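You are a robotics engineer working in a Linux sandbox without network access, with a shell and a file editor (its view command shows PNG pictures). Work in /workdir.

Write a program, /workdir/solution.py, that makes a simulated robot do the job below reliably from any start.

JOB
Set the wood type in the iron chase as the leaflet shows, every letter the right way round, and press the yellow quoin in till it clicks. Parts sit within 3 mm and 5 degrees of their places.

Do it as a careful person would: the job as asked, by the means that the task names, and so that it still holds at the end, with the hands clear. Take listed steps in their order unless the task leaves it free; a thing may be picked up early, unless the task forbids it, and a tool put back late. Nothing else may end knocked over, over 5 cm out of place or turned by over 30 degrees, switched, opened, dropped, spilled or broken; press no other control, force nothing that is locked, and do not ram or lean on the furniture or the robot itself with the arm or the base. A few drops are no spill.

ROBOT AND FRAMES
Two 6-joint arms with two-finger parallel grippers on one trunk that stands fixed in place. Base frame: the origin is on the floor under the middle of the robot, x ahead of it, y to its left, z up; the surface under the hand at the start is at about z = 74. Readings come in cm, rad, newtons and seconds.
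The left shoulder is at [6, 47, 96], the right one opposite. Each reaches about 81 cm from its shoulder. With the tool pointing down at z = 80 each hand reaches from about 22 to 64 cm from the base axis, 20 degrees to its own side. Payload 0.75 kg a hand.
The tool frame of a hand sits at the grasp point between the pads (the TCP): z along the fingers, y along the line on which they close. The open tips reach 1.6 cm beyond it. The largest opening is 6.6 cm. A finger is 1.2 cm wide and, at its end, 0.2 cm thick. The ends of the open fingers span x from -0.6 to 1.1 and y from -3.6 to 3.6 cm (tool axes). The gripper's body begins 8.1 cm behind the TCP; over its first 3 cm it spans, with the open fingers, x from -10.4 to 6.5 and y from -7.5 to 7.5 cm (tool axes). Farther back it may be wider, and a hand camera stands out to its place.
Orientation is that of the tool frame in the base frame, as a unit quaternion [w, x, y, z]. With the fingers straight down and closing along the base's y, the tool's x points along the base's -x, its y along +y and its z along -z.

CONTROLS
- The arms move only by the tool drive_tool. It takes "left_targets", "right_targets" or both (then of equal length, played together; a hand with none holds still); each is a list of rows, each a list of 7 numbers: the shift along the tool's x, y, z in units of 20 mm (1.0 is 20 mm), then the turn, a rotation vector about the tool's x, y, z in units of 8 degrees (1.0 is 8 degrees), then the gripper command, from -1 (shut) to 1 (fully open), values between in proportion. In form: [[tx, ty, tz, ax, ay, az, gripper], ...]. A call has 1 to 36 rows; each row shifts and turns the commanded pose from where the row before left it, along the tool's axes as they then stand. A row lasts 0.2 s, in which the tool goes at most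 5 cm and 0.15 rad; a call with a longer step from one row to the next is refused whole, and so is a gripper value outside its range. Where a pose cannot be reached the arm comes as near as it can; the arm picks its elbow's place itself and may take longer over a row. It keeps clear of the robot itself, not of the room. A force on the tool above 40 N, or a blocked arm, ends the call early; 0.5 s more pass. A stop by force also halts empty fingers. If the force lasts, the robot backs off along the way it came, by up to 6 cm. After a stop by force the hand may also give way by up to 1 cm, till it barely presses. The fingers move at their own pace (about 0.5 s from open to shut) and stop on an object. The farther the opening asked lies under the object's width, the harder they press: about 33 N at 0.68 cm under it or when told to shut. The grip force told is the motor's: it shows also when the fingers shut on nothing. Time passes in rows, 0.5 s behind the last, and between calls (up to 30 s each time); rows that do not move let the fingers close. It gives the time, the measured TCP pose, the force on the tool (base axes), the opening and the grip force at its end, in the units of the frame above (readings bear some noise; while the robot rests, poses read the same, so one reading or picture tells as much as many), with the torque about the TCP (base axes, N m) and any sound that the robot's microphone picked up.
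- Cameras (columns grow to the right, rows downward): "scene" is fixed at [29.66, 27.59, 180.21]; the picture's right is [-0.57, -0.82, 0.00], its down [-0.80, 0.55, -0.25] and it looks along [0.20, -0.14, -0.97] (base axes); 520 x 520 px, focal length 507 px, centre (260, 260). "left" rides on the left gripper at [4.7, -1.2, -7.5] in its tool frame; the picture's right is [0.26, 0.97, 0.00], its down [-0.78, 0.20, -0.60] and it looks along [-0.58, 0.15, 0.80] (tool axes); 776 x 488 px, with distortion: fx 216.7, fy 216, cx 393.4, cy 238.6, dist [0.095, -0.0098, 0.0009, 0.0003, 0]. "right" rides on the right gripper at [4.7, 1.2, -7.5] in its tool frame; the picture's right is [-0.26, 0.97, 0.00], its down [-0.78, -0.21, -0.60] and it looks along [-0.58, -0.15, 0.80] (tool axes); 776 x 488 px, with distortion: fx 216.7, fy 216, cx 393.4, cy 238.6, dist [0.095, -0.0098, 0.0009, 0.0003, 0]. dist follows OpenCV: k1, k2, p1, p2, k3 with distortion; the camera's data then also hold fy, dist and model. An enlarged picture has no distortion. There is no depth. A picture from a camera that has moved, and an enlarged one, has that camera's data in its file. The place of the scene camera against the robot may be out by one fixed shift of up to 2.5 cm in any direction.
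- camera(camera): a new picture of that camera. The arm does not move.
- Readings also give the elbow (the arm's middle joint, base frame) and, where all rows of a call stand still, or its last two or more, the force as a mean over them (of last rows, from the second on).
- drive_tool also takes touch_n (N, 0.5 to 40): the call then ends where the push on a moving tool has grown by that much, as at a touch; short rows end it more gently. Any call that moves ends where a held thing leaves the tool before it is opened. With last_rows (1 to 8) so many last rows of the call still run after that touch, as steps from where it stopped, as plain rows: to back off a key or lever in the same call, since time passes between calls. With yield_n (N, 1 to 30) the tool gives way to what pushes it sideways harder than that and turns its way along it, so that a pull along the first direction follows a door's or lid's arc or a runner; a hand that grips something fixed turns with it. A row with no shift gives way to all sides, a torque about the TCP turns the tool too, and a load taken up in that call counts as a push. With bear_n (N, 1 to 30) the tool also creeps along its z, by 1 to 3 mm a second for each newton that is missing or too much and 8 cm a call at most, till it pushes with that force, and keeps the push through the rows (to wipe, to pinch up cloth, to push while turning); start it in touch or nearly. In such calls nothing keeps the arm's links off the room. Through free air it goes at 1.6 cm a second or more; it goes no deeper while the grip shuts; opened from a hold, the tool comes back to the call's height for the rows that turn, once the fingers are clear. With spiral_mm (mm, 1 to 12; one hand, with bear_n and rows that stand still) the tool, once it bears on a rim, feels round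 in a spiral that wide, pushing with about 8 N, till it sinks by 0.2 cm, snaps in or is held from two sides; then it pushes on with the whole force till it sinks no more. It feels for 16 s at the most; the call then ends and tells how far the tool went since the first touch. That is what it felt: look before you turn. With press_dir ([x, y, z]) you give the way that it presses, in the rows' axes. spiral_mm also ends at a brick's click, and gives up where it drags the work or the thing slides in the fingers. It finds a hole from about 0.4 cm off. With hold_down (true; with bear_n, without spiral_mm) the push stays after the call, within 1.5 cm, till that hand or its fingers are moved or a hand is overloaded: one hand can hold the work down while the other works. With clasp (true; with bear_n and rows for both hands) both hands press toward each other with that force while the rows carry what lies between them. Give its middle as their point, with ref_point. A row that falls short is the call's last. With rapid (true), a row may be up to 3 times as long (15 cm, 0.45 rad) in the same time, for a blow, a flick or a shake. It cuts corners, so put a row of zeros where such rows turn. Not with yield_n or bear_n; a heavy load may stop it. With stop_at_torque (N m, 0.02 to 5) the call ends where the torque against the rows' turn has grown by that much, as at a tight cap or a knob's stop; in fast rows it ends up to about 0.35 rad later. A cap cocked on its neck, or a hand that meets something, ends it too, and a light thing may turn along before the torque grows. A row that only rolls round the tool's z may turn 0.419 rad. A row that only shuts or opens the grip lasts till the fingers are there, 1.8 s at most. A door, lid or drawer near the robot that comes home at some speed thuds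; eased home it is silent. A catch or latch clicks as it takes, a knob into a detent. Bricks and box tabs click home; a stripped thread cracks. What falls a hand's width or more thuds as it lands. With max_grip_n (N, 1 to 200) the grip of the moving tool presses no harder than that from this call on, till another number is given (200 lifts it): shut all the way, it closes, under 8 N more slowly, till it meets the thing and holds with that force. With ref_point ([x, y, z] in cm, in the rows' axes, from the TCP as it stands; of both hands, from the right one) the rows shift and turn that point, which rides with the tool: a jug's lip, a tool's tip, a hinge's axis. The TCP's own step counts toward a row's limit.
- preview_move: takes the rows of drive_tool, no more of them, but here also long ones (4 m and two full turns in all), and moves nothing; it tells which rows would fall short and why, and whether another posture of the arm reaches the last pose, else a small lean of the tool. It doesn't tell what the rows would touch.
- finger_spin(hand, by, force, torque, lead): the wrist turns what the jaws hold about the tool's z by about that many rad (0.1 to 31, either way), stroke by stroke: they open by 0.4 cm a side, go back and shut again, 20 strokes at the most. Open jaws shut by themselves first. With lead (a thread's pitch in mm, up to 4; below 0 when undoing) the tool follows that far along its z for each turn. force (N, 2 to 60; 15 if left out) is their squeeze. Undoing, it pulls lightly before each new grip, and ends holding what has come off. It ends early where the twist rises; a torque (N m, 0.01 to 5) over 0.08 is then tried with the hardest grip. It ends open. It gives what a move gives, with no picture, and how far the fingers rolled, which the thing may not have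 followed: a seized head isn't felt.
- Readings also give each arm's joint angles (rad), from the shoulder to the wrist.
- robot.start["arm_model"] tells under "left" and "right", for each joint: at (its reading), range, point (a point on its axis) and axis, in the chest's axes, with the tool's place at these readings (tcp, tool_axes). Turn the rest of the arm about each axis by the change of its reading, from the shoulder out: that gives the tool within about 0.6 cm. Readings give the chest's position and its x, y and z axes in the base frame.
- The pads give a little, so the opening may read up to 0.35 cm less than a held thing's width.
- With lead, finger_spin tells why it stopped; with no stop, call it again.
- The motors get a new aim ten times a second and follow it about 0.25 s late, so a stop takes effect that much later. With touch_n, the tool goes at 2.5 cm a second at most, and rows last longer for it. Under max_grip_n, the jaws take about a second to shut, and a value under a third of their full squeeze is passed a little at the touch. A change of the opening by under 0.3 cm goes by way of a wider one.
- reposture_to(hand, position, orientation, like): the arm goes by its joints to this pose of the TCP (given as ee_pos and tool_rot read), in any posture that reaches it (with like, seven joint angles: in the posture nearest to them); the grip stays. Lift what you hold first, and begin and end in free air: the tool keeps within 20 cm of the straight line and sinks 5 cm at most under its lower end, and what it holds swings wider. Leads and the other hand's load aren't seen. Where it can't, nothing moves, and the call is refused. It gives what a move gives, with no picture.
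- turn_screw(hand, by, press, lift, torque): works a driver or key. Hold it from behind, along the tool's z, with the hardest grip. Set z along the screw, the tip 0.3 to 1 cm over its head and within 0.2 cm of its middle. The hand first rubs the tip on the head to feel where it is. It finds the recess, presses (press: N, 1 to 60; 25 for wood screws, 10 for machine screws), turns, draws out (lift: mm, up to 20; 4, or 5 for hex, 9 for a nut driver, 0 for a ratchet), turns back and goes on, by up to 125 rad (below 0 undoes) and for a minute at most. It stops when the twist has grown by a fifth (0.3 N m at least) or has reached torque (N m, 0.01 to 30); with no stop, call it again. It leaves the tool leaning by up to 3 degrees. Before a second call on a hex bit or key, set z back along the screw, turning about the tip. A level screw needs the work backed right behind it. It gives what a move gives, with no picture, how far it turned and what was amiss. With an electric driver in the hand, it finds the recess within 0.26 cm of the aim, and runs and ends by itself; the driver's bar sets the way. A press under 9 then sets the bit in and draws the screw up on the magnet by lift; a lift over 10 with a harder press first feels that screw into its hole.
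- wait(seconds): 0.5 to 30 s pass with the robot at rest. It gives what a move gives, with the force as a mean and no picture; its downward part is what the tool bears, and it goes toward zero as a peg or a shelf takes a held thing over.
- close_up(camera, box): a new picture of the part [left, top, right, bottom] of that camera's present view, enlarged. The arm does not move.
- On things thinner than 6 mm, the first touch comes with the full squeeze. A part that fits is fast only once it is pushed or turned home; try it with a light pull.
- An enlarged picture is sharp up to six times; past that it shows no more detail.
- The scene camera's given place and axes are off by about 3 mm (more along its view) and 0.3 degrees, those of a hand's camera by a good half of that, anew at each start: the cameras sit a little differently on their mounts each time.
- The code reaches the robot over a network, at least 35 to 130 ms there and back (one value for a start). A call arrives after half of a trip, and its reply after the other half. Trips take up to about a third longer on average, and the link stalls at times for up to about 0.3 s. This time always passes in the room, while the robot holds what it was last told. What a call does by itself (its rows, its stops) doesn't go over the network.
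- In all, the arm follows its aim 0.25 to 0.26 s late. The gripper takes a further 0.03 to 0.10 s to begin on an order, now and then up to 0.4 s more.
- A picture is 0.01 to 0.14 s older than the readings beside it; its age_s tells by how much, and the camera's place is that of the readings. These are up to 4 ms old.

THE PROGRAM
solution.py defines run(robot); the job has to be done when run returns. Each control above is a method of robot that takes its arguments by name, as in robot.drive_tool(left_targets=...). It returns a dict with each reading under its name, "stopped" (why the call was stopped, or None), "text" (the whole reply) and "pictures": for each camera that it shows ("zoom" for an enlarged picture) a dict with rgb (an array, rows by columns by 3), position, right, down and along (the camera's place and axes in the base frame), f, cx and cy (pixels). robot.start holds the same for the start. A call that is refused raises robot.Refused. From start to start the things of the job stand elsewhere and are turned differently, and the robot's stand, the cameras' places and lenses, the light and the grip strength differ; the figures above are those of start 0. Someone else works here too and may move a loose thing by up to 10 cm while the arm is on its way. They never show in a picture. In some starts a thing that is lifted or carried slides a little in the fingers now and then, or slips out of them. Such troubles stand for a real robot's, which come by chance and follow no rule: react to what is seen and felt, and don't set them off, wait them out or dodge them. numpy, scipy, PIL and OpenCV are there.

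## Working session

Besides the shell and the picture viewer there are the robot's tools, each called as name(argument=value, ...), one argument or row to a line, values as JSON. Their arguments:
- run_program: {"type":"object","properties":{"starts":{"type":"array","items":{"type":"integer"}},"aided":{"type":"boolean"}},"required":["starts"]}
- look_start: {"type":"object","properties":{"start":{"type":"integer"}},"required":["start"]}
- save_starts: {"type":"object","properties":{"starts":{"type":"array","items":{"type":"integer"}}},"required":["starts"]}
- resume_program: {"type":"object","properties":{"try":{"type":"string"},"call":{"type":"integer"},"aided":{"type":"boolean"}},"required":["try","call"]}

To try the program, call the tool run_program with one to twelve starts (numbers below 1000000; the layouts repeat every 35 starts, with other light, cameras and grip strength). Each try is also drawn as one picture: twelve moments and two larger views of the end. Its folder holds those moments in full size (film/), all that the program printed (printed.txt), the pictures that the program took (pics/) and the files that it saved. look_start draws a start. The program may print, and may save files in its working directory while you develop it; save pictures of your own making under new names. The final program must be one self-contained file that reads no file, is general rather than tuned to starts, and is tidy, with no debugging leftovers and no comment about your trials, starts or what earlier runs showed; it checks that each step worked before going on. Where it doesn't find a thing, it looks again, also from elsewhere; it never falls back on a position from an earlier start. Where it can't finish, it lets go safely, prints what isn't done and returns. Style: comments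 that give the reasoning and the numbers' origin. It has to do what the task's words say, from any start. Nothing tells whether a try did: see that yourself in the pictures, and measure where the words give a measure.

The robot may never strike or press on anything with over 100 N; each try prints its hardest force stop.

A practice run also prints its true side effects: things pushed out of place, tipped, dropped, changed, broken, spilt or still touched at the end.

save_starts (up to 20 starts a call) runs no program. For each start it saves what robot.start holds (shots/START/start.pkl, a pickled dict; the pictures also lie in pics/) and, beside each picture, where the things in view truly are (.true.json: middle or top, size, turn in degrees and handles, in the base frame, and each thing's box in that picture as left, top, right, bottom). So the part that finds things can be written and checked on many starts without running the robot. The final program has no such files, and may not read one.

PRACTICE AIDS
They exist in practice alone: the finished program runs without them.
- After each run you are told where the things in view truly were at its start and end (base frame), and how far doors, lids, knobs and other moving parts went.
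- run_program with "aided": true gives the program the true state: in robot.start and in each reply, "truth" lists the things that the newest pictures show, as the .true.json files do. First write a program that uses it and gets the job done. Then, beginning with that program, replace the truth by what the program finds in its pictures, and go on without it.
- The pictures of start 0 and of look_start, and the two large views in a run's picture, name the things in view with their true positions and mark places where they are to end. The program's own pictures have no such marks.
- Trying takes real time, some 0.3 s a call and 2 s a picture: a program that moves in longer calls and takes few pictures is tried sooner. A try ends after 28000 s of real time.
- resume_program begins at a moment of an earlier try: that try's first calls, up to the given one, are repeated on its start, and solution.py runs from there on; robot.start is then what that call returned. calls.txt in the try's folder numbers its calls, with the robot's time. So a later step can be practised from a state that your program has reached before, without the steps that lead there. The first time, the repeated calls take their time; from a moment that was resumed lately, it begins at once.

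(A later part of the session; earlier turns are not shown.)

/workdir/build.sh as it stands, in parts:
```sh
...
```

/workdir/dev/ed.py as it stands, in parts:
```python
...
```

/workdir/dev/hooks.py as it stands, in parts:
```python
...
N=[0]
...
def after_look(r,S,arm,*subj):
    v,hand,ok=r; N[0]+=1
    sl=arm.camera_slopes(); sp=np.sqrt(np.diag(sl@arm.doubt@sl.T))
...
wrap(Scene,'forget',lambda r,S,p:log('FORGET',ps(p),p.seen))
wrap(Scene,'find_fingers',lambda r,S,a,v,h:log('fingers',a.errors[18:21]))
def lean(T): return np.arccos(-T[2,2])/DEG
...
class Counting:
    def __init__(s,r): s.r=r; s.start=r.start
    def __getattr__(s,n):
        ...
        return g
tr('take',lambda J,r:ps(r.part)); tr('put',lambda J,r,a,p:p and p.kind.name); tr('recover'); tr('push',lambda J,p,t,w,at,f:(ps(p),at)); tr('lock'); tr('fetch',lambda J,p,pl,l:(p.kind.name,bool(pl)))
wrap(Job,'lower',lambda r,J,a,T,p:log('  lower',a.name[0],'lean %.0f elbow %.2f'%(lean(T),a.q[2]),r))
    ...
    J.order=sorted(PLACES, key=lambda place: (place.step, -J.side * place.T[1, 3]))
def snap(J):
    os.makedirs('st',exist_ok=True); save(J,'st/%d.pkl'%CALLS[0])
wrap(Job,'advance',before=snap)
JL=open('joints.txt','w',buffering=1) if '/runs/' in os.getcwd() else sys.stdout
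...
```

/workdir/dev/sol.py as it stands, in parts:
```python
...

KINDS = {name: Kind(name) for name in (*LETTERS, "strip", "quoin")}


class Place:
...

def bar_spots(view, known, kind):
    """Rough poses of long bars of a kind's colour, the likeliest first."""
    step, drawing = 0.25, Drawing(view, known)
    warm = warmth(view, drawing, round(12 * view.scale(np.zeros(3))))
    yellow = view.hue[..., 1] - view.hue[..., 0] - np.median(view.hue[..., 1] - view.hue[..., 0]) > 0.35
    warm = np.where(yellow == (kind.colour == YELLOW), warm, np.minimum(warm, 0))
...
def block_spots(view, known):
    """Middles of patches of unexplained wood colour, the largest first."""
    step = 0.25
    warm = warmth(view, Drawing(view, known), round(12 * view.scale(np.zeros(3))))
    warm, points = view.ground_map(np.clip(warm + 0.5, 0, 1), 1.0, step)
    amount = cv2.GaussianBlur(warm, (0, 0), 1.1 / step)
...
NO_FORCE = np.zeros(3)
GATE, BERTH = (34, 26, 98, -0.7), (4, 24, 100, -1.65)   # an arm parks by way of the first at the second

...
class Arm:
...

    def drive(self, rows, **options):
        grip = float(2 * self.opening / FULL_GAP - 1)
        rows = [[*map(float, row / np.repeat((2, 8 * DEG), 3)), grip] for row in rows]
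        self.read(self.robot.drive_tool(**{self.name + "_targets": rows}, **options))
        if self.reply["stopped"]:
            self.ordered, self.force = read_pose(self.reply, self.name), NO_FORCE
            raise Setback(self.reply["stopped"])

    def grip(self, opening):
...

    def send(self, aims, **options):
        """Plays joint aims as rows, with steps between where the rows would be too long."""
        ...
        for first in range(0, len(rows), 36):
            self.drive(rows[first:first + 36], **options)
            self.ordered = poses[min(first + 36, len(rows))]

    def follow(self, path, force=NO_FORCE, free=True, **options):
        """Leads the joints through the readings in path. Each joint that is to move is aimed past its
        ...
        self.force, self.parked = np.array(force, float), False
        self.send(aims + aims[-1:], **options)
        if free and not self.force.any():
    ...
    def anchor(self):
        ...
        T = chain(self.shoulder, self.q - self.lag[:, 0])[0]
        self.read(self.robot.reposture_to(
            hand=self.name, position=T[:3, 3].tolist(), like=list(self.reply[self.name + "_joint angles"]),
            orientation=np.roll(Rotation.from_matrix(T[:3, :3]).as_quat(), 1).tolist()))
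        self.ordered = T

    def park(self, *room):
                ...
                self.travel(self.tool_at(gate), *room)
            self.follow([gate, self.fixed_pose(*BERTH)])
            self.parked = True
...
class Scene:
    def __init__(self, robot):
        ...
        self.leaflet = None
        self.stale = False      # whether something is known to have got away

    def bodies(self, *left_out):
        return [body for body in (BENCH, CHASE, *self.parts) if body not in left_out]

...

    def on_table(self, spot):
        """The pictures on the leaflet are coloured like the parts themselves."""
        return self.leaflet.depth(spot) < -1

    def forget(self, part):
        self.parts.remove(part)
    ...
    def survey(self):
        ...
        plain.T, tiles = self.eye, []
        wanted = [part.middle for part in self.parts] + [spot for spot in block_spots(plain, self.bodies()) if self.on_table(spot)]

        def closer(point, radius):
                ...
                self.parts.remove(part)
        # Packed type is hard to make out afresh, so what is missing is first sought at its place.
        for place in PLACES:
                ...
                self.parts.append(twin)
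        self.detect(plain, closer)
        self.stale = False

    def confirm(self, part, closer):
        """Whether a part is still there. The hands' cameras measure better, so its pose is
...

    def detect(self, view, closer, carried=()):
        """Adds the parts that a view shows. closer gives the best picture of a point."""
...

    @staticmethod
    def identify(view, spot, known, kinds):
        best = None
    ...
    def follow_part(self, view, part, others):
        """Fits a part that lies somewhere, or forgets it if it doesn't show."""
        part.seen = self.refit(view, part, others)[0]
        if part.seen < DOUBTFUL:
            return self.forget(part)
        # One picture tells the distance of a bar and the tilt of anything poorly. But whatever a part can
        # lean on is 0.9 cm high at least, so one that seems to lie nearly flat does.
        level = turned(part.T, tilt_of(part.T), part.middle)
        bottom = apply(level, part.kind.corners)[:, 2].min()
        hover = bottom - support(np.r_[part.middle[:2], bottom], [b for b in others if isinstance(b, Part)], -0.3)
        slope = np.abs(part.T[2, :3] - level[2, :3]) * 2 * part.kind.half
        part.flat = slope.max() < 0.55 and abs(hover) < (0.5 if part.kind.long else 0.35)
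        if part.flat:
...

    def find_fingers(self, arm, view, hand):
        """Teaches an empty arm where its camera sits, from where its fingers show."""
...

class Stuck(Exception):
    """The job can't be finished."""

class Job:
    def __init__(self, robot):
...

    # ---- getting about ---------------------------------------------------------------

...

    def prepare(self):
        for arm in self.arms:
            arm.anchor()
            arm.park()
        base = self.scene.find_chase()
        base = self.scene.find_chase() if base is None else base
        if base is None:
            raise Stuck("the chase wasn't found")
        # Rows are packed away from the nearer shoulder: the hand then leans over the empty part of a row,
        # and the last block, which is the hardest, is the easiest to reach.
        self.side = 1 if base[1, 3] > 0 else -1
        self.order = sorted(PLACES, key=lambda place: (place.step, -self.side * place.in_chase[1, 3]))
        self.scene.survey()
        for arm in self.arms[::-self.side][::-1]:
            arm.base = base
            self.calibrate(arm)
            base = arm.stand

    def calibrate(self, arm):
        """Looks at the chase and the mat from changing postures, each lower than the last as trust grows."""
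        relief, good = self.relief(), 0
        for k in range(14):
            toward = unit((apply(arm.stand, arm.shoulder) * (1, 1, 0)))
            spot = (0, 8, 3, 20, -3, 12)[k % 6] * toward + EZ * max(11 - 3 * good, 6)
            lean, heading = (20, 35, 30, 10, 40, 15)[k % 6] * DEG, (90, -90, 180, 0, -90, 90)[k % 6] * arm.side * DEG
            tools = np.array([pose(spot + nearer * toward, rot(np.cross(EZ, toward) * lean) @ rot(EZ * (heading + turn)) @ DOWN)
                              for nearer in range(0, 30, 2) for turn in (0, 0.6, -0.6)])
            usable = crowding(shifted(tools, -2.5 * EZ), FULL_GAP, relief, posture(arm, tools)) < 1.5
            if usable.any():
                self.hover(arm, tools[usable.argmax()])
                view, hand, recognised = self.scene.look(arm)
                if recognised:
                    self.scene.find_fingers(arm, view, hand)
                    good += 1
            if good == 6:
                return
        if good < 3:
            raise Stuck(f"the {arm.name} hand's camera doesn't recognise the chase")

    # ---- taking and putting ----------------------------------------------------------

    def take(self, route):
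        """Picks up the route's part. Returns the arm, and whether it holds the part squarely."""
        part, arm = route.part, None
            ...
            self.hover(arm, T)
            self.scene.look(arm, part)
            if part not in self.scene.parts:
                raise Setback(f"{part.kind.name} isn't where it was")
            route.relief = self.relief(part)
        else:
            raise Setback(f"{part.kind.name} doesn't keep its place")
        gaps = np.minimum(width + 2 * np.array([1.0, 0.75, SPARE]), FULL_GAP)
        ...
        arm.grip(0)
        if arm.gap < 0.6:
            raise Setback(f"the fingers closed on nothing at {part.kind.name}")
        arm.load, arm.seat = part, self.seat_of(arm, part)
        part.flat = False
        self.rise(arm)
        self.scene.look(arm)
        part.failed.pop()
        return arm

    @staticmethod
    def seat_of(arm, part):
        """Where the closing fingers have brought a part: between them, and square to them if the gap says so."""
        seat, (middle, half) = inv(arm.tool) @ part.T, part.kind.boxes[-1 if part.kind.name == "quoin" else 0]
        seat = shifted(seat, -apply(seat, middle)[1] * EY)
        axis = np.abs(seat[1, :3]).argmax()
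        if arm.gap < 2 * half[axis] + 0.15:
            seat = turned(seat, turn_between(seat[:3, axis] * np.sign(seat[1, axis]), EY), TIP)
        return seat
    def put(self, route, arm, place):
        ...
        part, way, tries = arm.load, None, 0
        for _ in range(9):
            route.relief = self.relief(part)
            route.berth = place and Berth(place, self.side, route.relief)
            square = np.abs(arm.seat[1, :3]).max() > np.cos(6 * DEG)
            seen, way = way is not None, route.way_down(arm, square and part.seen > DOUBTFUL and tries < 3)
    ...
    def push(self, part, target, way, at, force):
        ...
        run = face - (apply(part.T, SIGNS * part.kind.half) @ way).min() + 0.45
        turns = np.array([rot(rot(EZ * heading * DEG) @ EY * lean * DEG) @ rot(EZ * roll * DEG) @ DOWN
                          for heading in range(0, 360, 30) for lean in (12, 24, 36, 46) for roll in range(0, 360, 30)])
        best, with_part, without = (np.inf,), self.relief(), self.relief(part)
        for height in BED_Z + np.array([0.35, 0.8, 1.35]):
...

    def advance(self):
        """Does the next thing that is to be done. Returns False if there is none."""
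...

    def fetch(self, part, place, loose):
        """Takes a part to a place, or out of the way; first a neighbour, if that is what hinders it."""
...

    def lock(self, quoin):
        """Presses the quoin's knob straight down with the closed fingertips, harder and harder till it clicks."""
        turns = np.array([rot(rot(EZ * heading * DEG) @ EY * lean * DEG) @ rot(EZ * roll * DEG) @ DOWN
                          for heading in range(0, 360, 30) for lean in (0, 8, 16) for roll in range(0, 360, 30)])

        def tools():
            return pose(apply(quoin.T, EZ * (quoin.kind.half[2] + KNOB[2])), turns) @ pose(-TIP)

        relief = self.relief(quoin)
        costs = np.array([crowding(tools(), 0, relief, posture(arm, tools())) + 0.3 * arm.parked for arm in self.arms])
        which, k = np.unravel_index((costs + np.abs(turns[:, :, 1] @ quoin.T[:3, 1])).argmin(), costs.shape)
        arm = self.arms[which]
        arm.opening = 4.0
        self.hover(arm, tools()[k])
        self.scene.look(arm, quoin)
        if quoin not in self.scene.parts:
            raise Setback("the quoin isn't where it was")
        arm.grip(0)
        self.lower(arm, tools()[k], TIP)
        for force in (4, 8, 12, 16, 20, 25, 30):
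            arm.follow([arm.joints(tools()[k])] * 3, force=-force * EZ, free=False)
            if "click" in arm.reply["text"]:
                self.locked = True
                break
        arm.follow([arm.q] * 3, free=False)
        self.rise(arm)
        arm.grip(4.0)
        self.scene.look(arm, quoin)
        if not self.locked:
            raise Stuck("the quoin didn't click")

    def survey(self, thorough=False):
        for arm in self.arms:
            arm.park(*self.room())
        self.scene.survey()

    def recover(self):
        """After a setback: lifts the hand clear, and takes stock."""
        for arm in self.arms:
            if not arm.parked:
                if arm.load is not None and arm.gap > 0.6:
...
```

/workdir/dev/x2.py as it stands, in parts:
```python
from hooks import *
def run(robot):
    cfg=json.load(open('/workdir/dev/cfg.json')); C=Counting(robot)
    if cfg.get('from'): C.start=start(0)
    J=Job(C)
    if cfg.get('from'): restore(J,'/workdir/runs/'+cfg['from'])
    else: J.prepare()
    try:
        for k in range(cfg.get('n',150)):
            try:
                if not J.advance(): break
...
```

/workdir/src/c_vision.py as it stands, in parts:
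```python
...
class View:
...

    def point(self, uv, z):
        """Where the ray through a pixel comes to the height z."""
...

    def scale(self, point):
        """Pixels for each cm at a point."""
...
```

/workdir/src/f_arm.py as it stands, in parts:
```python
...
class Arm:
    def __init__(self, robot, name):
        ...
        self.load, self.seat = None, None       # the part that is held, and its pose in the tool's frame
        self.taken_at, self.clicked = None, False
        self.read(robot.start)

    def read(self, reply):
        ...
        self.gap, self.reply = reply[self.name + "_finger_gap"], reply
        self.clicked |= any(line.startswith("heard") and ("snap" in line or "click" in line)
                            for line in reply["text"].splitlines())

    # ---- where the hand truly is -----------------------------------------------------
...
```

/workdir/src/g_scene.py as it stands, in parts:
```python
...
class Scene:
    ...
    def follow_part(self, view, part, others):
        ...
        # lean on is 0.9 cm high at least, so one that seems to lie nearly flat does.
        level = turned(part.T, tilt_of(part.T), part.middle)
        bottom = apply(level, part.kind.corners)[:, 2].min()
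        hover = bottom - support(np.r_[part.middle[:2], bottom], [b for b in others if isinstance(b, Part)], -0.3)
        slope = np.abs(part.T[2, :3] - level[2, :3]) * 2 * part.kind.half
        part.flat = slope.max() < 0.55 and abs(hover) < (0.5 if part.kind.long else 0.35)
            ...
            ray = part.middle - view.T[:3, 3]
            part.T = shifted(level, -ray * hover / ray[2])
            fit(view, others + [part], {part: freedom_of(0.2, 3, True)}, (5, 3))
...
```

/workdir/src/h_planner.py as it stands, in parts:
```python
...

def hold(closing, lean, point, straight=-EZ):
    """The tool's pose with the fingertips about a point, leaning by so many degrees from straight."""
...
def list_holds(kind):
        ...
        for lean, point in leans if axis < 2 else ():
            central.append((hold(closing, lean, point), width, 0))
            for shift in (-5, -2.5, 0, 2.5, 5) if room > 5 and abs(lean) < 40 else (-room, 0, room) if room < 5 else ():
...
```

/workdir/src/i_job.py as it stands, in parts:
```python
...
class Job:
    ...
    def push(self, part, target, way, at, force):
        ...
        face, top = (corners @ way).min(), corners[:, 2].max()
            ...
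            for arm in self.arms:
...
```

```bash
cd /workdir/dev; cat > e2.py <<'EOF'
from ed import *
# ---- arm
sub('f','''        self.clicked |= any(line.startswith("heard") and ("snap" in line or "click" in line)
                            for line in reply["text"].splitlines())
''','''        heard = " ".join(line for line in reply["text"].splitlines() if line.startswith("heard"))
        self.clicked = (self.clicked or "snap" in heard or "click" in heard) and "pop" not in heard
''')
sub('f','''        self.taken_at, self.clicked = None, False
''','''        self.taken_at = None                    # the tool's pose and the load's lowest height at the grasp
        self.clicked = self.calibrated = False
''')
sub('f','''    def drive(self, rows, **options):
        grip = float(2 * self.opening / FULL_GAP - 1)
        rows = [[*map(float, row / np.repeat((2, 8 * DEG), 3)), grip] for row in rows]
        self.read(self.robot.drive_tool(**{self.name + "_targets": rows}, **options))
        if self.reply["stopped"]:
            self.ordered, self.force = read_pose(self.reply, self.name), NO_FORCE
            raise Setback(self.reply["stopped"])
''','''    def call(self, control, **arguments):
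        try:
            self.read(control(**arguments))
        except self.robot.Refused as refusal:
            raise Setback(f"refused: {refusal}") from None
        if self.reply["stopped"]:
            self.ordered, self.force = read_pose(self.reply, self.name), NO_FORCE
            raise Setback(self.reply["stopped"])

    def drive(self, rows):
        grip = float(2 * self.opening / FULL_GAP - 1)
        rows = [[*map(float, row / np.repeat((2, 8 * DEG), 3)), grip] for row in rows]
        self.call(self.robot.drive_tool, **{self.name + "_targets": rows})
''')
sub('f','def send(self, aims, **options):','def send(self, aims):')
sub('f','self.drive(rows[first:first + 36], **options)','self.drive(rows[first:first + 36])')
sub('f','def follow(self, path, force=NO_FORCE, free=True, **options):','def follow(self, path, force=NO_FORCE, free=True):')
sub('f','self.send(aims + aims[-1:], **options)','self.send(aims + aims[-1:])')
sub('f','''        self.read(self.robot.reposture_to(
            hand=self.name, position=T[:3, 3].tolist(), like=list(self.reply[self.name + "_joint angles"]),
            orientation=np.roll(Rotation.from_matrix(T[:3, :3]).as_quat(), 1).tolist()))
        self.ordered = T
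''','''        self.call(self.robot.reposture_to, hand=self.name, position=T[:3, 3].tolist(),
                  orientation=np.roll(Rotation.from_matrix(T[:3, :3]).as_quat(), 1).tolist(),
                  like=list(self.reply[self.name + "_joint angles"]))
        self.ordered = T
''')
sub('f','GATE, BERTH = (34, 26, 98, -0.7), (4, 24, 100, -1.65)   # an arm parks by way of the first at the second','GATE, PARKED = (34, 26, 98, -0.7), (4, 24, 100, -1.65)  # an arm parks by way of the first at the second')
sub('f','self.fixed_pose(*BERTH)','self.fixed_pose(*PARKED)')
# ---- search
sub('d','''    step, drawing = 0.25, Drawing(view, known)
    warm = warmth(view, drawing, round(12 * view.scale(np.zeros(3))))
''','''    step, warm = 0.25, wide_warmth(view, known)
''')
sub('d','''    step = 0.25
    warm = warmth(view, Drawing(view, known), round(12 * view.scale(np.zeros(3))))
''','''    step, warm = 0.25, wide_warmth(view, known)
''')
sub('d','''def bar_spots(''','''def wide_warmth(view, known):
    """For a view of much of the table, in which the light changes over some 12 cm."""
    return warmth(view, Drawing(view, known), min(round(12 * view.f / view.T[2, 3]), 200))


def bar_spots(''')
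sub('b','''KINDS = {name: Kind(name) for name in (*LETTERS, "strip", "quoin")}
''','''KINDS = {name: Kind(name) for name in (*LETTERS, "strip", "quoin")}
BLOCKS = [KINDS[name] for name in LETTERS]
''')
# ---- scene
sub('g','''        self.stale = False      # whether something is known to have got away
''','''        self.stale = False      # whether something is known to have got away
        self.leads = []         # spots where the scene camera shows wood that it can't make out
        CHASE.T = pose()
''')
sub('g','''    def on_table(self, spot):
        """The pictures on the leaflet are coloured like the parts themselves."""
        return self.leaflet.depth(spot) < -1

''','''    def in_sight(self, view, spots):
        """Those spots that a view shows steeply enough, and not on the leaflet, whose pictures are
        coloured like the parts themselves."""
        return [spot for spot in spots if self.leaflet.depth(spot) < -1 and length(spot - view.T[:3, 3]) < 1.8 * view.T[2, 3]]

    def admit(self, part):
        """Adds a part unless its spot is taken. Of too many of one kind, the poorest match is dropped."""
        if all(other.distance(part.middle) > 0.3 for other in self.parts):
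            self.parts.append(part)
            if self.surplus(part.kind) > 0:
                self.parts.remove(min((p for p in self.parts if p.kind is part.kind), key=lambda p: p.match))

''')
sub('g','''[spot for spot in block_spots(plain, self.bodies()) if self.on_table(spot)]
''','''self.in_sight(plain, block_spots(plain, self.bodies()))
''')
cut('g','        # Packed type is hard to make out afresh','    def confirm','''        self.detect(plain, closer)
        self.leads, self.stale = self.in_sight(plain, block_spots(plain, self.bodies()))[:4], False

''')
cut('g','    def detect(self','    @staticmethod\n    def identify','''    def detect(self, view, closer, hand=()):
        """Adds the parts that a view shows. closer gives the best picture of a point."""
        def known():
            return self.bodies() + list(hand)

        def consider(part, least):
            if part is not None and min(part.match, part.purity) > least:
                self.admit(part)

        # Packed type is hard to make out afresh, so what is missing is first sought at its place.
        for place in PLACES:
            part, radius = Part(place.kind, place.T), place.kind.half[1] + 2.5
            if (self.surplus(part.kind) < 0 and view.shows(apply(part.T, part.kind.corners)).sum() > 3
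                    and all(other.distance(part.middle) > 0.3 for other in self.parts)):
                close = closer(part.middle, radius).window(part.middle, 18, 2 * radius + 2)
                share, count = fit(close, known() + [part], {part: freedom_of(0.15, 2, True)}, (5, 3))[0].get(part, UNSEEN)
                part.match, part.flat = share * (count > 40), True
                part.purity = coverage(close, warmth(close, Drawing(close, known())), part)[1]
                consider(part, LIKELY)
        for kind in self.missing():
            for T in bar_spots(view, known(), kind) if kind.long else ():
                if self.surplus(kind) < 0 and self.in_sight(view, [T[:3, 3]]):
                    consider(match_bar(closer(T[:3, 3], 10.5), T, kind, known()), 0.55)
        # First all letters compete for each spot. What is left over must be one of those still missing,
        # and may be in poor light.
        for first in (True, False):
            tried = []
            while len(tried) < 60 and (wanted := [kind for kind in self.missing() if not kind.long]):
                spots = [spot for spot in self.in_sight(view, block_spots(view, known()))
                         if all(length(spot - old) > 1 for old in tried)]
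                if not spots:
                    break
                for spot in spots if first else spots[:1]:
                    tried.append(spot)
                    if all(length((spot - part.middle)[:2]) > 1.5 for part in self.parts):
                        part = self.identify(closer(spot, 4.5), spot, known(), BLOCKS if first else wanted)
                        consider(part, LIKELY if first else DOUBTFUL)

''')
sub('g','''        part.seen = self.refit(view, part, others)[0]
        if part.seen < DOUBTFUL:
            return self.forget(part)
''','''        part.seen = self.refit(view, part, others)[0]
        rival = None if part.kind.long else self.reread(view, part, others)
        if rival is not None and rival.kind is part.kind:
            part.T, part.seen = rival.T, rival.seen
        elif rival is not None:
            self.forget(part)
            return self.admit(rival)
        if part.seen < DOUBTFUL:
            return self.forget(part)
''')
sub('g','''    def find_fingers(''','''    def reread(self, view, part, others):
        """Makes sure from near by which letter a block bears and which way round it lies.
        Returns a reading that is clearly better, if there is one."""
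        rivals = [Part(part.kind, part.T @ pose(R=rot(EZ * np.pi)))] if part.kind.fold == 1 else []
        if part.seen < SURE:
            rivals.append(self.identify(view, part.middle, others, BLOCKS))
        rivals = [rival for rival in rivals if rival is not None]
        for rival in rivals:
            rival.seen = rival.match = self.refit(view, rival, others)[0]
        best = max(rivals, key=lambda rival: rival.seen, default=None)
        return best if best is not None and best.seen > max(part.seen + 0.05, LIKELY) else None

    def find_fingers(''')
# ---- job
cut('i','class Job:','    # ---- getting about','''def leaning(leans):
    """Orientations of the tool that lean by these angles in any direction, with any roll."""
    return np.array([rot(rot(EZ * heading * DEG) @ EY * lean * DEG) @ rot(EZ * roll * DEG) @ DOWN
                     for heading in range(0, 360, 30) for lean in leans for roll in range(0, 360, 30)])


class Job:
    def __init__(self, robot):
        self.scene, self.arms = Scene(robot), [Arm(robot, "left"), Arm(robot, "right")]
        self.side, self.order = 1, []       # the way along y that rows are packed, and the places in turn
        self.place = None                   # the one that is being worked on
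        self.upset = self.surveyed = False  # whether the last round failed; whether this one began with a survey
        self.searches = self.presses = 0    # those in a row that were in vain

''')
cut('i','    def prepare(self):','    # ---- taking and putting','''    def prepare(self):
        for arm in self.arms:
            arm.anchor()
            arm.park()
        base = next((base for _ in range(4) if (base := self.scene.find_chase()) is not None), None)
        if base is None:
            raise Stuck("the chase wasn't found")
        for arm in self.arms:
            arm.start_afresh(base)
        # Rows are packed away from the nearer shoulder: the hand then leans over the empty part of a row,
        # and the last block, which is the hardest, is the easiest to reach.
        self.side = 1 if base[1, 3] > 0 else -1
        self.order = sorted(PLACES, key=lambda place: (place.step, -self.side * place.in_chase[1, 3]))
        self.scene.stale = True

    def calibrate(self, arm):
        """Looks at the chase and the mat from changing postures, each lower than the last as trust grows."""
        # An arm that is calibrated already knows best where the robot stands.
        arm.start_afresh(next((other.stand for other in self.arms if other.calibrated), arm.base))
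        toward, relief, good = unit(apply(arm.stand, arm.shoulder) * (1, 1, 0)), self.relief(), 0
        # Each posture: how far from the chase toward the shoulder, the lean and the roll.
        postures = ((0, 20, 90), (8, 35, -90), (3, 30, 180), (20, 10, 0), (-3, 30, -90), (12, 15, 90))
        for k, (away, lean, roll) in enumerate(2 * postures):
            spot, tilt = away * toward + EZ * max(11 - 3 * good, 6), rot(np.cross(EZ, toward) * lean * DEG)
            tools = np.array([pose(spot + nearer * toward, tilt @ rot(EZ * (roll * arm.side + turn) * DEG) @ DOWN)
                              for nearer in range(0, 30, 2) for turn in (0, 35, -35)])
            usable = crowding(shifted(tools, -2.5 * EZ), FULL_GAP, relief, posture(arm, tools)) < 1.5
            if usable.any():
                self.hover(arm, tools[usable.argmax()])
                view, recognised = self.scene.look(arm)
                if recognised:
                    self.scene.find_fingers(arm, view)
                    good += 1
            if good == 6 or k - good > 3 and good < 3:
                break
        arm.calibrated = good > 3
        if not arm.calibrated:
            raise Setback(f"the {arm.name} hand's camera doesn't recognise the chase")

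    def survey(self):
        for arm in self.arms:
            arm.park(*self.room())
        self.scene.survey()

    def search(self):
        """Seeks with the hands' cameras what the scene camera doesn't find: where it shows something
        like wood, in the chase, and then all over the table."""
        spots = self.scene.leads + [apply(CHASE.T, (0, y, 1)) for y in (-4, 4)]
        spots += [np.array([x, y * (-1) ** k, 0.0]) for k, x in enumerate((-17, -3, 11, 25)) for y in range(-48, 49, 16)]
        # Each search looks from other sides than the one before.
        turns, relief = leaning((5, 25, 45)), self.relief()
        liking = 0.5 * turns[:, :, 0] @ rot(EZ * 2.4 * self.searches) @ EX
        for spot in spots:
            options = [(pose(spot, turns) @ pose(-EZ * distance), 0.1 * distance) for distance in (9, 14, 20)]
            tools = np.concatenate([tools for tools, _ in options])
            extra = np.concatenate([liking + cost for _, cost in options])
            costs = np.array([crowding(tools, FULL_GAP, relief, posture(arm, tools) + extra) + arm.parked for arm in self.arms])
            which, k = np.unravel_index(costs.argmin(), costs.shape)
            if self.scene.missing() and np.isfinite(costs.min()):
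                arm = self.arms[which]
                arm.opening = FULL_GAP
                self.hover(arm, tools[k])
                view = self.scene.look(arm)[0]
                self.scene.detect(view, lambda point, radius: view, arm.bodies())
        self.searches = self.searches + 1 if self.scene.missing() else 0

''')
sub('i','''                raise Setback(f"{part.kind.name} isn't where it was")
            route.relief''','''                raise Setback(f"{part.kind.name} isn't where it was")
            if self.scene.stale and not self.surveyed:
                raise Setback(f"something has been moved near {part.kind.name}")
            route.relief''')
sub('i','''        arm.load, arm.seat = part, self.seat_of(arm, part)
        part.flat = False
''','''        arm.load, arm.seat, part.flat = part, self.seat_of(arm, part), False
        arm.taken_at = arm.tool, apply(part.T, part.kind.corners)[:, 2].min()
''')
sub('i','"""Picks up the route\'s part. Returns the arm, and whether it holds the part squarely."""','"""Picks up the route\'s part, and returns the arm that holds it."""')
sub('i','''        for _ in range(9):
            route.relief''','''        for _ in range(9):
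            if arm.gap < EMPTY:
                raise Setback(f"{part.kind.name} has slipped out")
            route.relief''')
sub('i','''        if arm.gap < 0.6:
            raise Setback(f"the fingers closed''','''        if arm.gap < EMPTY:
            raise Setback(f"the fingers closed''')
sub('i','''        self.rise(arm)
        self.scene.look(arm, part)

    def carry''','''        self.rise(arm)
        self.scene.look(arm, part, CHASE)

    def put_back(self, arm):
        """Where the load was taken from is the one spot that is sure to be free and within reach."""
        T, bottom = arm.taken_at
        self.hover(arm, T)
        self.scene.look(arm)
        T = shifted(T, EZ * max(bottom + LET_GO - apply(T @ arm.seat, arm.load.kind.corners)[:, 2].min(), 0))
        self.lower(arm, T, TIP)
        self.let_go(arm)

    def carry''')
sub('i','''        turns = np.array([rot(rot(EZ * heading * DEG) @ EY * lean * DEG) @ rot(EZ * roll * DEG) @ DOWN
                          for heading in range(0, 360, 30) for lean in (12, 24, 36, 46) for roll in range(0, 360, 30)])
''','''        turns = leaning((12, 24, 36, 46))
''')
sub('i','''        self.scene.look(arm, part)
        return True
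''','''        self.scene.look(arm, part, CHASE)
        return True
''')
cut('i','    def advance(self):','    def fetch(','''    def assign(self):
        """For each place in turn, the part that is docked there or None."""
        return [(place, next((part for part in self.scene.parts if self.is_docked(part, place)), None)) for place in self.order]

    def advance(self):
        """Does the next thing that is to be done."""
        if not self.order:
            self.prepare()
        self.surveyed = self.scene.stale
        if self.scene.stale:
            self.survey()
        for arm in self.arms[::self.side]:
            if not arm.calibrated:
                return self.calibrate(arm)
            arm.clicked = False
        if self.scene.missing() and not self.searches:
            return self.search()
        loose = list(self.scene.parts)
        for self.place, part in self.assign():
            if part is None:
                return self.fill_place(self.place, loose)
            loose.remove(part)
            if part.kind.name == "quoin":
                return self.lock(part)
            step = self.misplacement(part, self.place)
            if -step[0] + abs(step[5]) * part.kind.half[1] > 0.25 + 0.03 * self.place.step and part.pushes < 3:
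                part.pushes += 1
                target = CHASE.T @ shifted(moved(inv(CHASE.T) @ part.T, -step), step[1] * EY)
                if self.push(part, target, CHASE.T[:3, 0], np.clip(12 * step[5], -0.5, 0.5) * part.kind.half[1], 1.7):
                    return

    def fill_place(self, place, loose):
        """Brings a part to a place, after all that doesn't belong before it has been taken out of the chase."""
        inside = [part for part in loose if beyond_opening(apply(part.T, part.kind.corners)).min() < 0.5]
        candidates = [part for part in loose if part.kind is place.kind]
        if not candidates:
            if self.searches > 2:
                raise Stuck(f"{place.kind.name} wasn't found")
            self.survey()
            return self.search()
        part = min(candidates, key=lambda part: (part not in inside, length(part.middle)))
        for other in inside:
            if other is not part:
                return self.fetch(other, None, loose)
        self.fetch(part, place, loose)

''')
cut('i','    def lock(self, quoin):',None,'''    def lock(self, quoin):
        """Presses the quoin's knob straight down with the closed fingertips, harder and harder till it clicks."""
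        self.presses += 1
        if self.presses % 3 == 0:
            return self.fetch(quoin, self.place, [quoin])       # it may sit badly, so it is put in anew
        turns, relief = leaning((0, 8, 16, 24)), self.relief(quoin)

        def tools():
            return pose(apply(quoin.T, EZ * (quoin.kind.half[2] + KNOB[2])), turns) @ pose(-TIP)

        costs = np.array([crowding(tools(), 0, relief, posture(arm, tools())) + 0.3 * arm.parked for arm in self.arms])
        which, k = np.unravel_index((costs + np.abs(turns[:, :, 1] @ quoin.T[:3, 1])).argmin(), costs.shape)
        if not np.isfinite(costs[which, k]):
            raise Stuck("the quoin's knob is out of reach")
        arm = self.arms[which]
        arm.opening = 4.0
        self.hover(arm, tools()[k])
        self.scene.look(arm, quoin, CHASE)
        if quoin not in self.scene.parts or not self.is_docked(quoin, self.place):
            raise Setback("the quoin isn't where it was")
        arm.grip(0)
        self.lower(arm, tools()[k], TIP)
        # Against something firm the wrist reads up to three times the force aimed at; 40 N would stop it.
        for force in (3, 5, 7, 9, 11, 13):
            if not arm.clicked:
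                arm.follow([arm.joints(tools()[k])] * 3, force=-force * EZ, free=False)
        arm.follow([arm.q] * 3, free=False)
        self.rise(arm)
        if not arm.clicked:
            raise Setback("the quoin didn't click")

    @property
    def locked(self):
        return self.place is not None and self.place.kind.name == "quoin" and any(arm.clicked for arm in self.arms)

    # ---- the whole -------------------------------------------------------------------

    def recover(self):
        """After a setback: lifts the hand clear, and puts down what it still holds."""
        for arm in self.arms:
            if not arm.parked:
                self.rise(arm)
                arm.anchor()
            if arm.load is not None and arm.gap < EMPTY:
                self.scene.forget(arm.load)
                arm.load = None
            if arm.load is not None:
                self.put_back(arm)
        self.scene.stale, self.upset = True, False

    def work(self):
        for _ in range(ROUNDS):
            try:
                if self.upset:
                    self.recover()
                if self.locked:
                    return
                self.advance()
            except Setback as reason:
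                print("Setback:", reason)
                self.upset = True
        raise Stuck("too many steps have failed")

    def withdraw(self):
        """Leaves the hands empty and parked, and looks the bench over once more."""
        for _ in range(4):
            try:
                if self.upset or any(arm.load is not None for arm in self.arms):
                    self.recover()
                return self.survey() if self.order else None
            except Setback:
                self.upset = True

    def report(self):
        """What is left undone."""
        undone = []
        for place, part in self.assign():
            step = None if part is None else self.misplacement(part, place)
            if step is None or length(step[:2]) > 0.3 or abs(step[5]) > 5 * DEG:
                undone.append(f"{place.kind.name} (step {place.step + 1}) isn't seen at its place")
        return undone + ["nothing is set"] * (not self.order) + ["the quoin hasn't clicked"] * (not self.locked)


def run(robot):
    job = Job(robot)
    try:
        job.work()
    except Stuck as reason:
        print("Giving up:", reason)
    job.withdraw()
    undone = job.report()
    print("Not done: " + "; ".join(undone) if undone else "Done: the type is set and the quoin has clicked.")
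''')
sub('i','''class Stuck(Exception):''','''ROUNDS = 70     # a job without setbacks takes about 27
EMPTY = 0.6     # a smaller gap holds nothing: the thinnest part measures 1.1 cm


class Stuck(Exception):''')
# hooks
sub('hooks.py','v,hand,ok=r; N[0]+=1','v,ok=r; hand=arm.bodies()[:2]; N[0]+=1; subj=[p for p in subj if p is not CHASE]')
sub('hooks.py',"lambda r,S,a,v,h:log('fingers'","lambda r,S,a,v:log('fingers'")
sub('hooks.py',"s.r=r; s.start=r.start","s.r=r; s.start=r.start; s.Refused=r.Refused")
sub('hooks.py',"tr('lock');","tr('lock'); tr('search'); tr('put_back'); tr('calibrate',lambda J,a:a.name);")
sub('hooks.py',"def snap(J):\n","def snap(J):\n    if not J.order: return\n")
open('x2.py','w').write('''from hooks import *
wrap(Scene,'reread',lambda r,S,v,p,o:r is not None and log('REREAD',ps(p),p.seen,'->',ps(r),r.seen))
def final(J):
    log('FINAL',' '.join('%s%s'%(pl.kind.name[:2],'-' if p is None else '(%.2f %.2f %.1f)'%(*J.misplacement(p,pl)[:2],J.misplacement(p,pl)[5]/DEG)) for pl,p in J.assign()))
    print('calls',CALLS[0],'cpu %.0f'%time.process_time(),'chase',np.r_[CHASE.T[:2,3],rotvec(CHASE.T[:3,:3])[2]/DEG],[e for e in EVENTS if 'heard' in e])
wrap(Job,'report',lambda r,J:final(J))
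def run(robot):
    cfg=json.load(open('/workdir/dev/cfg.json')); sol.ROUNDS=cfg.get('n',70)
    sol.run(Counting(robot))
''')
EOF
python3 e2.py; cd ..; ./build.sh; echo '{"n":50}' > dev/cfg.json; cd dev; python3 -c "import x2" && python3 -m pyflakes sol.py 2>&1 | head; ls ../runs/024_start33/pics | head -20
```

```text
python3.13: No module named pyflakes
000_left.json
000_left.png
000_right.json
000_right.png
000_scene.json
000_scene.png
006_scene.json
006_scene.png
007_zoom.json
007_zoom.png
008_scene.json
008_scene.png
009_zoom.json
009_zoom.png
010_zoom.json
010_zoom.png
011_zoom.json
011_zoom.png
012_zoom.json
012_zoom.png
```

```bash
cd /workdir/dev; cat > names.py <<'EOF'
import symtable, builtins, ast, sys, re
f=sys.argv[1] if len(sys.argv)>1 else '/workdir/dev/sol.py'
src=open(f).read(); top=symtable.symtable(src,f,'exec'); G={s.get_name() for s in top.get_symbols() if s.is_assigned() or s.is_imported() or s.is_namespace()}
used=set()
def walk(t):
    for s in t.get_symbols():
        n=s.get_name()
        if s.is_global() and s.is_referenced(): 
            used.add(n)
            if n not in G and not hasattr(builtins,n): print('undefined',n,'in',t.get_name())
        if t is not top and t.get_type()=='function' and s.is_local():
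            if n in G: print('shadows',n,'in',t.get_name())
    for c in t.get_children(): walk(c)
walk(top)
print('unused globals',[n for n in G if len(re.findall(r'\b%s\b'%n,src))<2])
tree=ast.parse(src); attrs={n.attr for n in ast.walk(tree) if isinstance(n,ast.Attribute)}
print('unused methods',[m.name for c in tree.body if isinstance(c,ast.ClassDef) for m in c.body if isinstance(m,ast.FunctionDef) and m.name not in attrs and not m.name.startswith('__')])
print('long lines',sum(len(l)>120 for l in src.split('\n')))
EOF
python3 names.py; cat > t1.py <<'EOF'
from fake import *
R=Fake('/workdir/runs/024_start33',0,30,1); S=Scene(R); S.find_chase(); S.survey(); print(R.n,S.leads)
EOF
OMP_NUM_THREADS=1 python3 t1.py | cut -c1-400
```

```text
shadows a in turn_between
shadows side in prism
shadows a in prism
shadows a in __init__
shadows name in __init__
shadows name in __init__
shadows side in finger_rings
shadows side in build_finger
shadows side in fingers
shadows side in hand_outline
shadows side in clip_loop
shadows a in __init__
shadows a in summit
shadows kind in __init__
shadows kind in stencils
shadows side in genexpr
shadows a in spins
shadows kind in match_block
shadows kind in match_bar
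shadows kind in bar_spots
shadows name in __init__
shadows a in send
shadows kind in missing
shadows kind in surplus
shadows kind in detect
shadows level in follow_part
shadows kind in list_holds
shadows side in list_holds
shadows kind in resting_places
shadows side in __init__
shadows kind in __init__
shadows kind in way_in
shadows hold in take
shadows run in push
unused globals []
unused methods ['point']
long lines 15
   2 chase (array([41.05,  0.79, 74.9 ]), array([0.  , 0.  , 0.08])) (np.float64(0.9474285714285714), 875, np.float64(0.9172185430463576), 906)
  20 survey 19 missing [] st:98/0 st:97/0 qu:92/0 M:87/0 A:82/0 Y:85/0 N:91/0 R:79/0 R:85/0 G:94/0 E:80/0 T:92/0 H:77/0 *:97/0 *:92/0 D:88/0 R:92/0 I:95/0 B:98/0
  20   poses st(-11.14 -27.14 0.57 y1.2 t0.0) st(-16.53 21.51 0.57 y-0.0 t0.0) qu(-16.53 -0.01 0.55 y0.0 t0.0) M(5.43 -21.05 1.00 y-66.2 t0.0) A(-2.72 -39.66 0.10 y4.3 t0.0) Y(16.18 16.35 0.10 y-25.5 t0.0) N(-1.69 -13.73 1.00 y125.4 t0.0) R(12.97 -6.88 0.60 y-86.9 t22.1~) R(16.31 -14.08 0.10 y-29.9 t0.0) G(0.06 39.07 0.10 y-30.1 t0.0) E(-1.09 -29.06 1.00 y-76.9 t0.0) T(4.13 27.03 1.00 y-87.4 t0.0)
12 [array([  5.5, -21. ,   1. ]), array([ -2.75, -39.25,   1.  ]), array([  5.75, -31.  ,   1.  ]), array([12.5 , -6.75,  1.  ])]
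```

```bash
cd /workdir/dev; cat > e3.py <<'EOF'
from ed import *
sub('g','''        self.leads, self.stale = self.in_sight(plain, block_spots(plain, self.bodies()))[:4], False
''','''        self.leads = [spot for spot in self.in_sight(plain, block_spots(plain, self.bodies()))
                      if all(length((spot - part.middle)[:2]) > 1.5 for part in self.parts)][:4]
        self.stale = False
''')
cut('c','    def point(self, uv, z):','    def scale(','')
sub('g','''        level = turned(part.T, tilt_of(part.T), part.middle)
        bottom = apply(level, part.kind.corners)''','''        laid = turned(part.T, tilt_of(part.T), part.middle)
        bottom = apply(laid, part.kind.corners)''')
sub('g','- level[2, :3])','- laid[2, :3])'); sub('g','shifted(level, -ray','shifted(laid, -ray')
EOF
python3 e3.py; cd ..; sed -i 's/^def hold(closing/def hold_at(closing/; s/(hold(closing/(hold_at(closing/g' src/h_planner.py; grep -c "hold_at" src/h_planner.py; sed -i 's/        run = face/        stroke = face/; s/shifted(ends, -run \* way)/shifted(ends, -stroke * way)/' src/i_job.py; ./build.sh; cd dev; python3 names.py | grep -v shadows; python3 -c "import x2"
```

```text
6
unused globals []
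unused methods []
long lines 15
```

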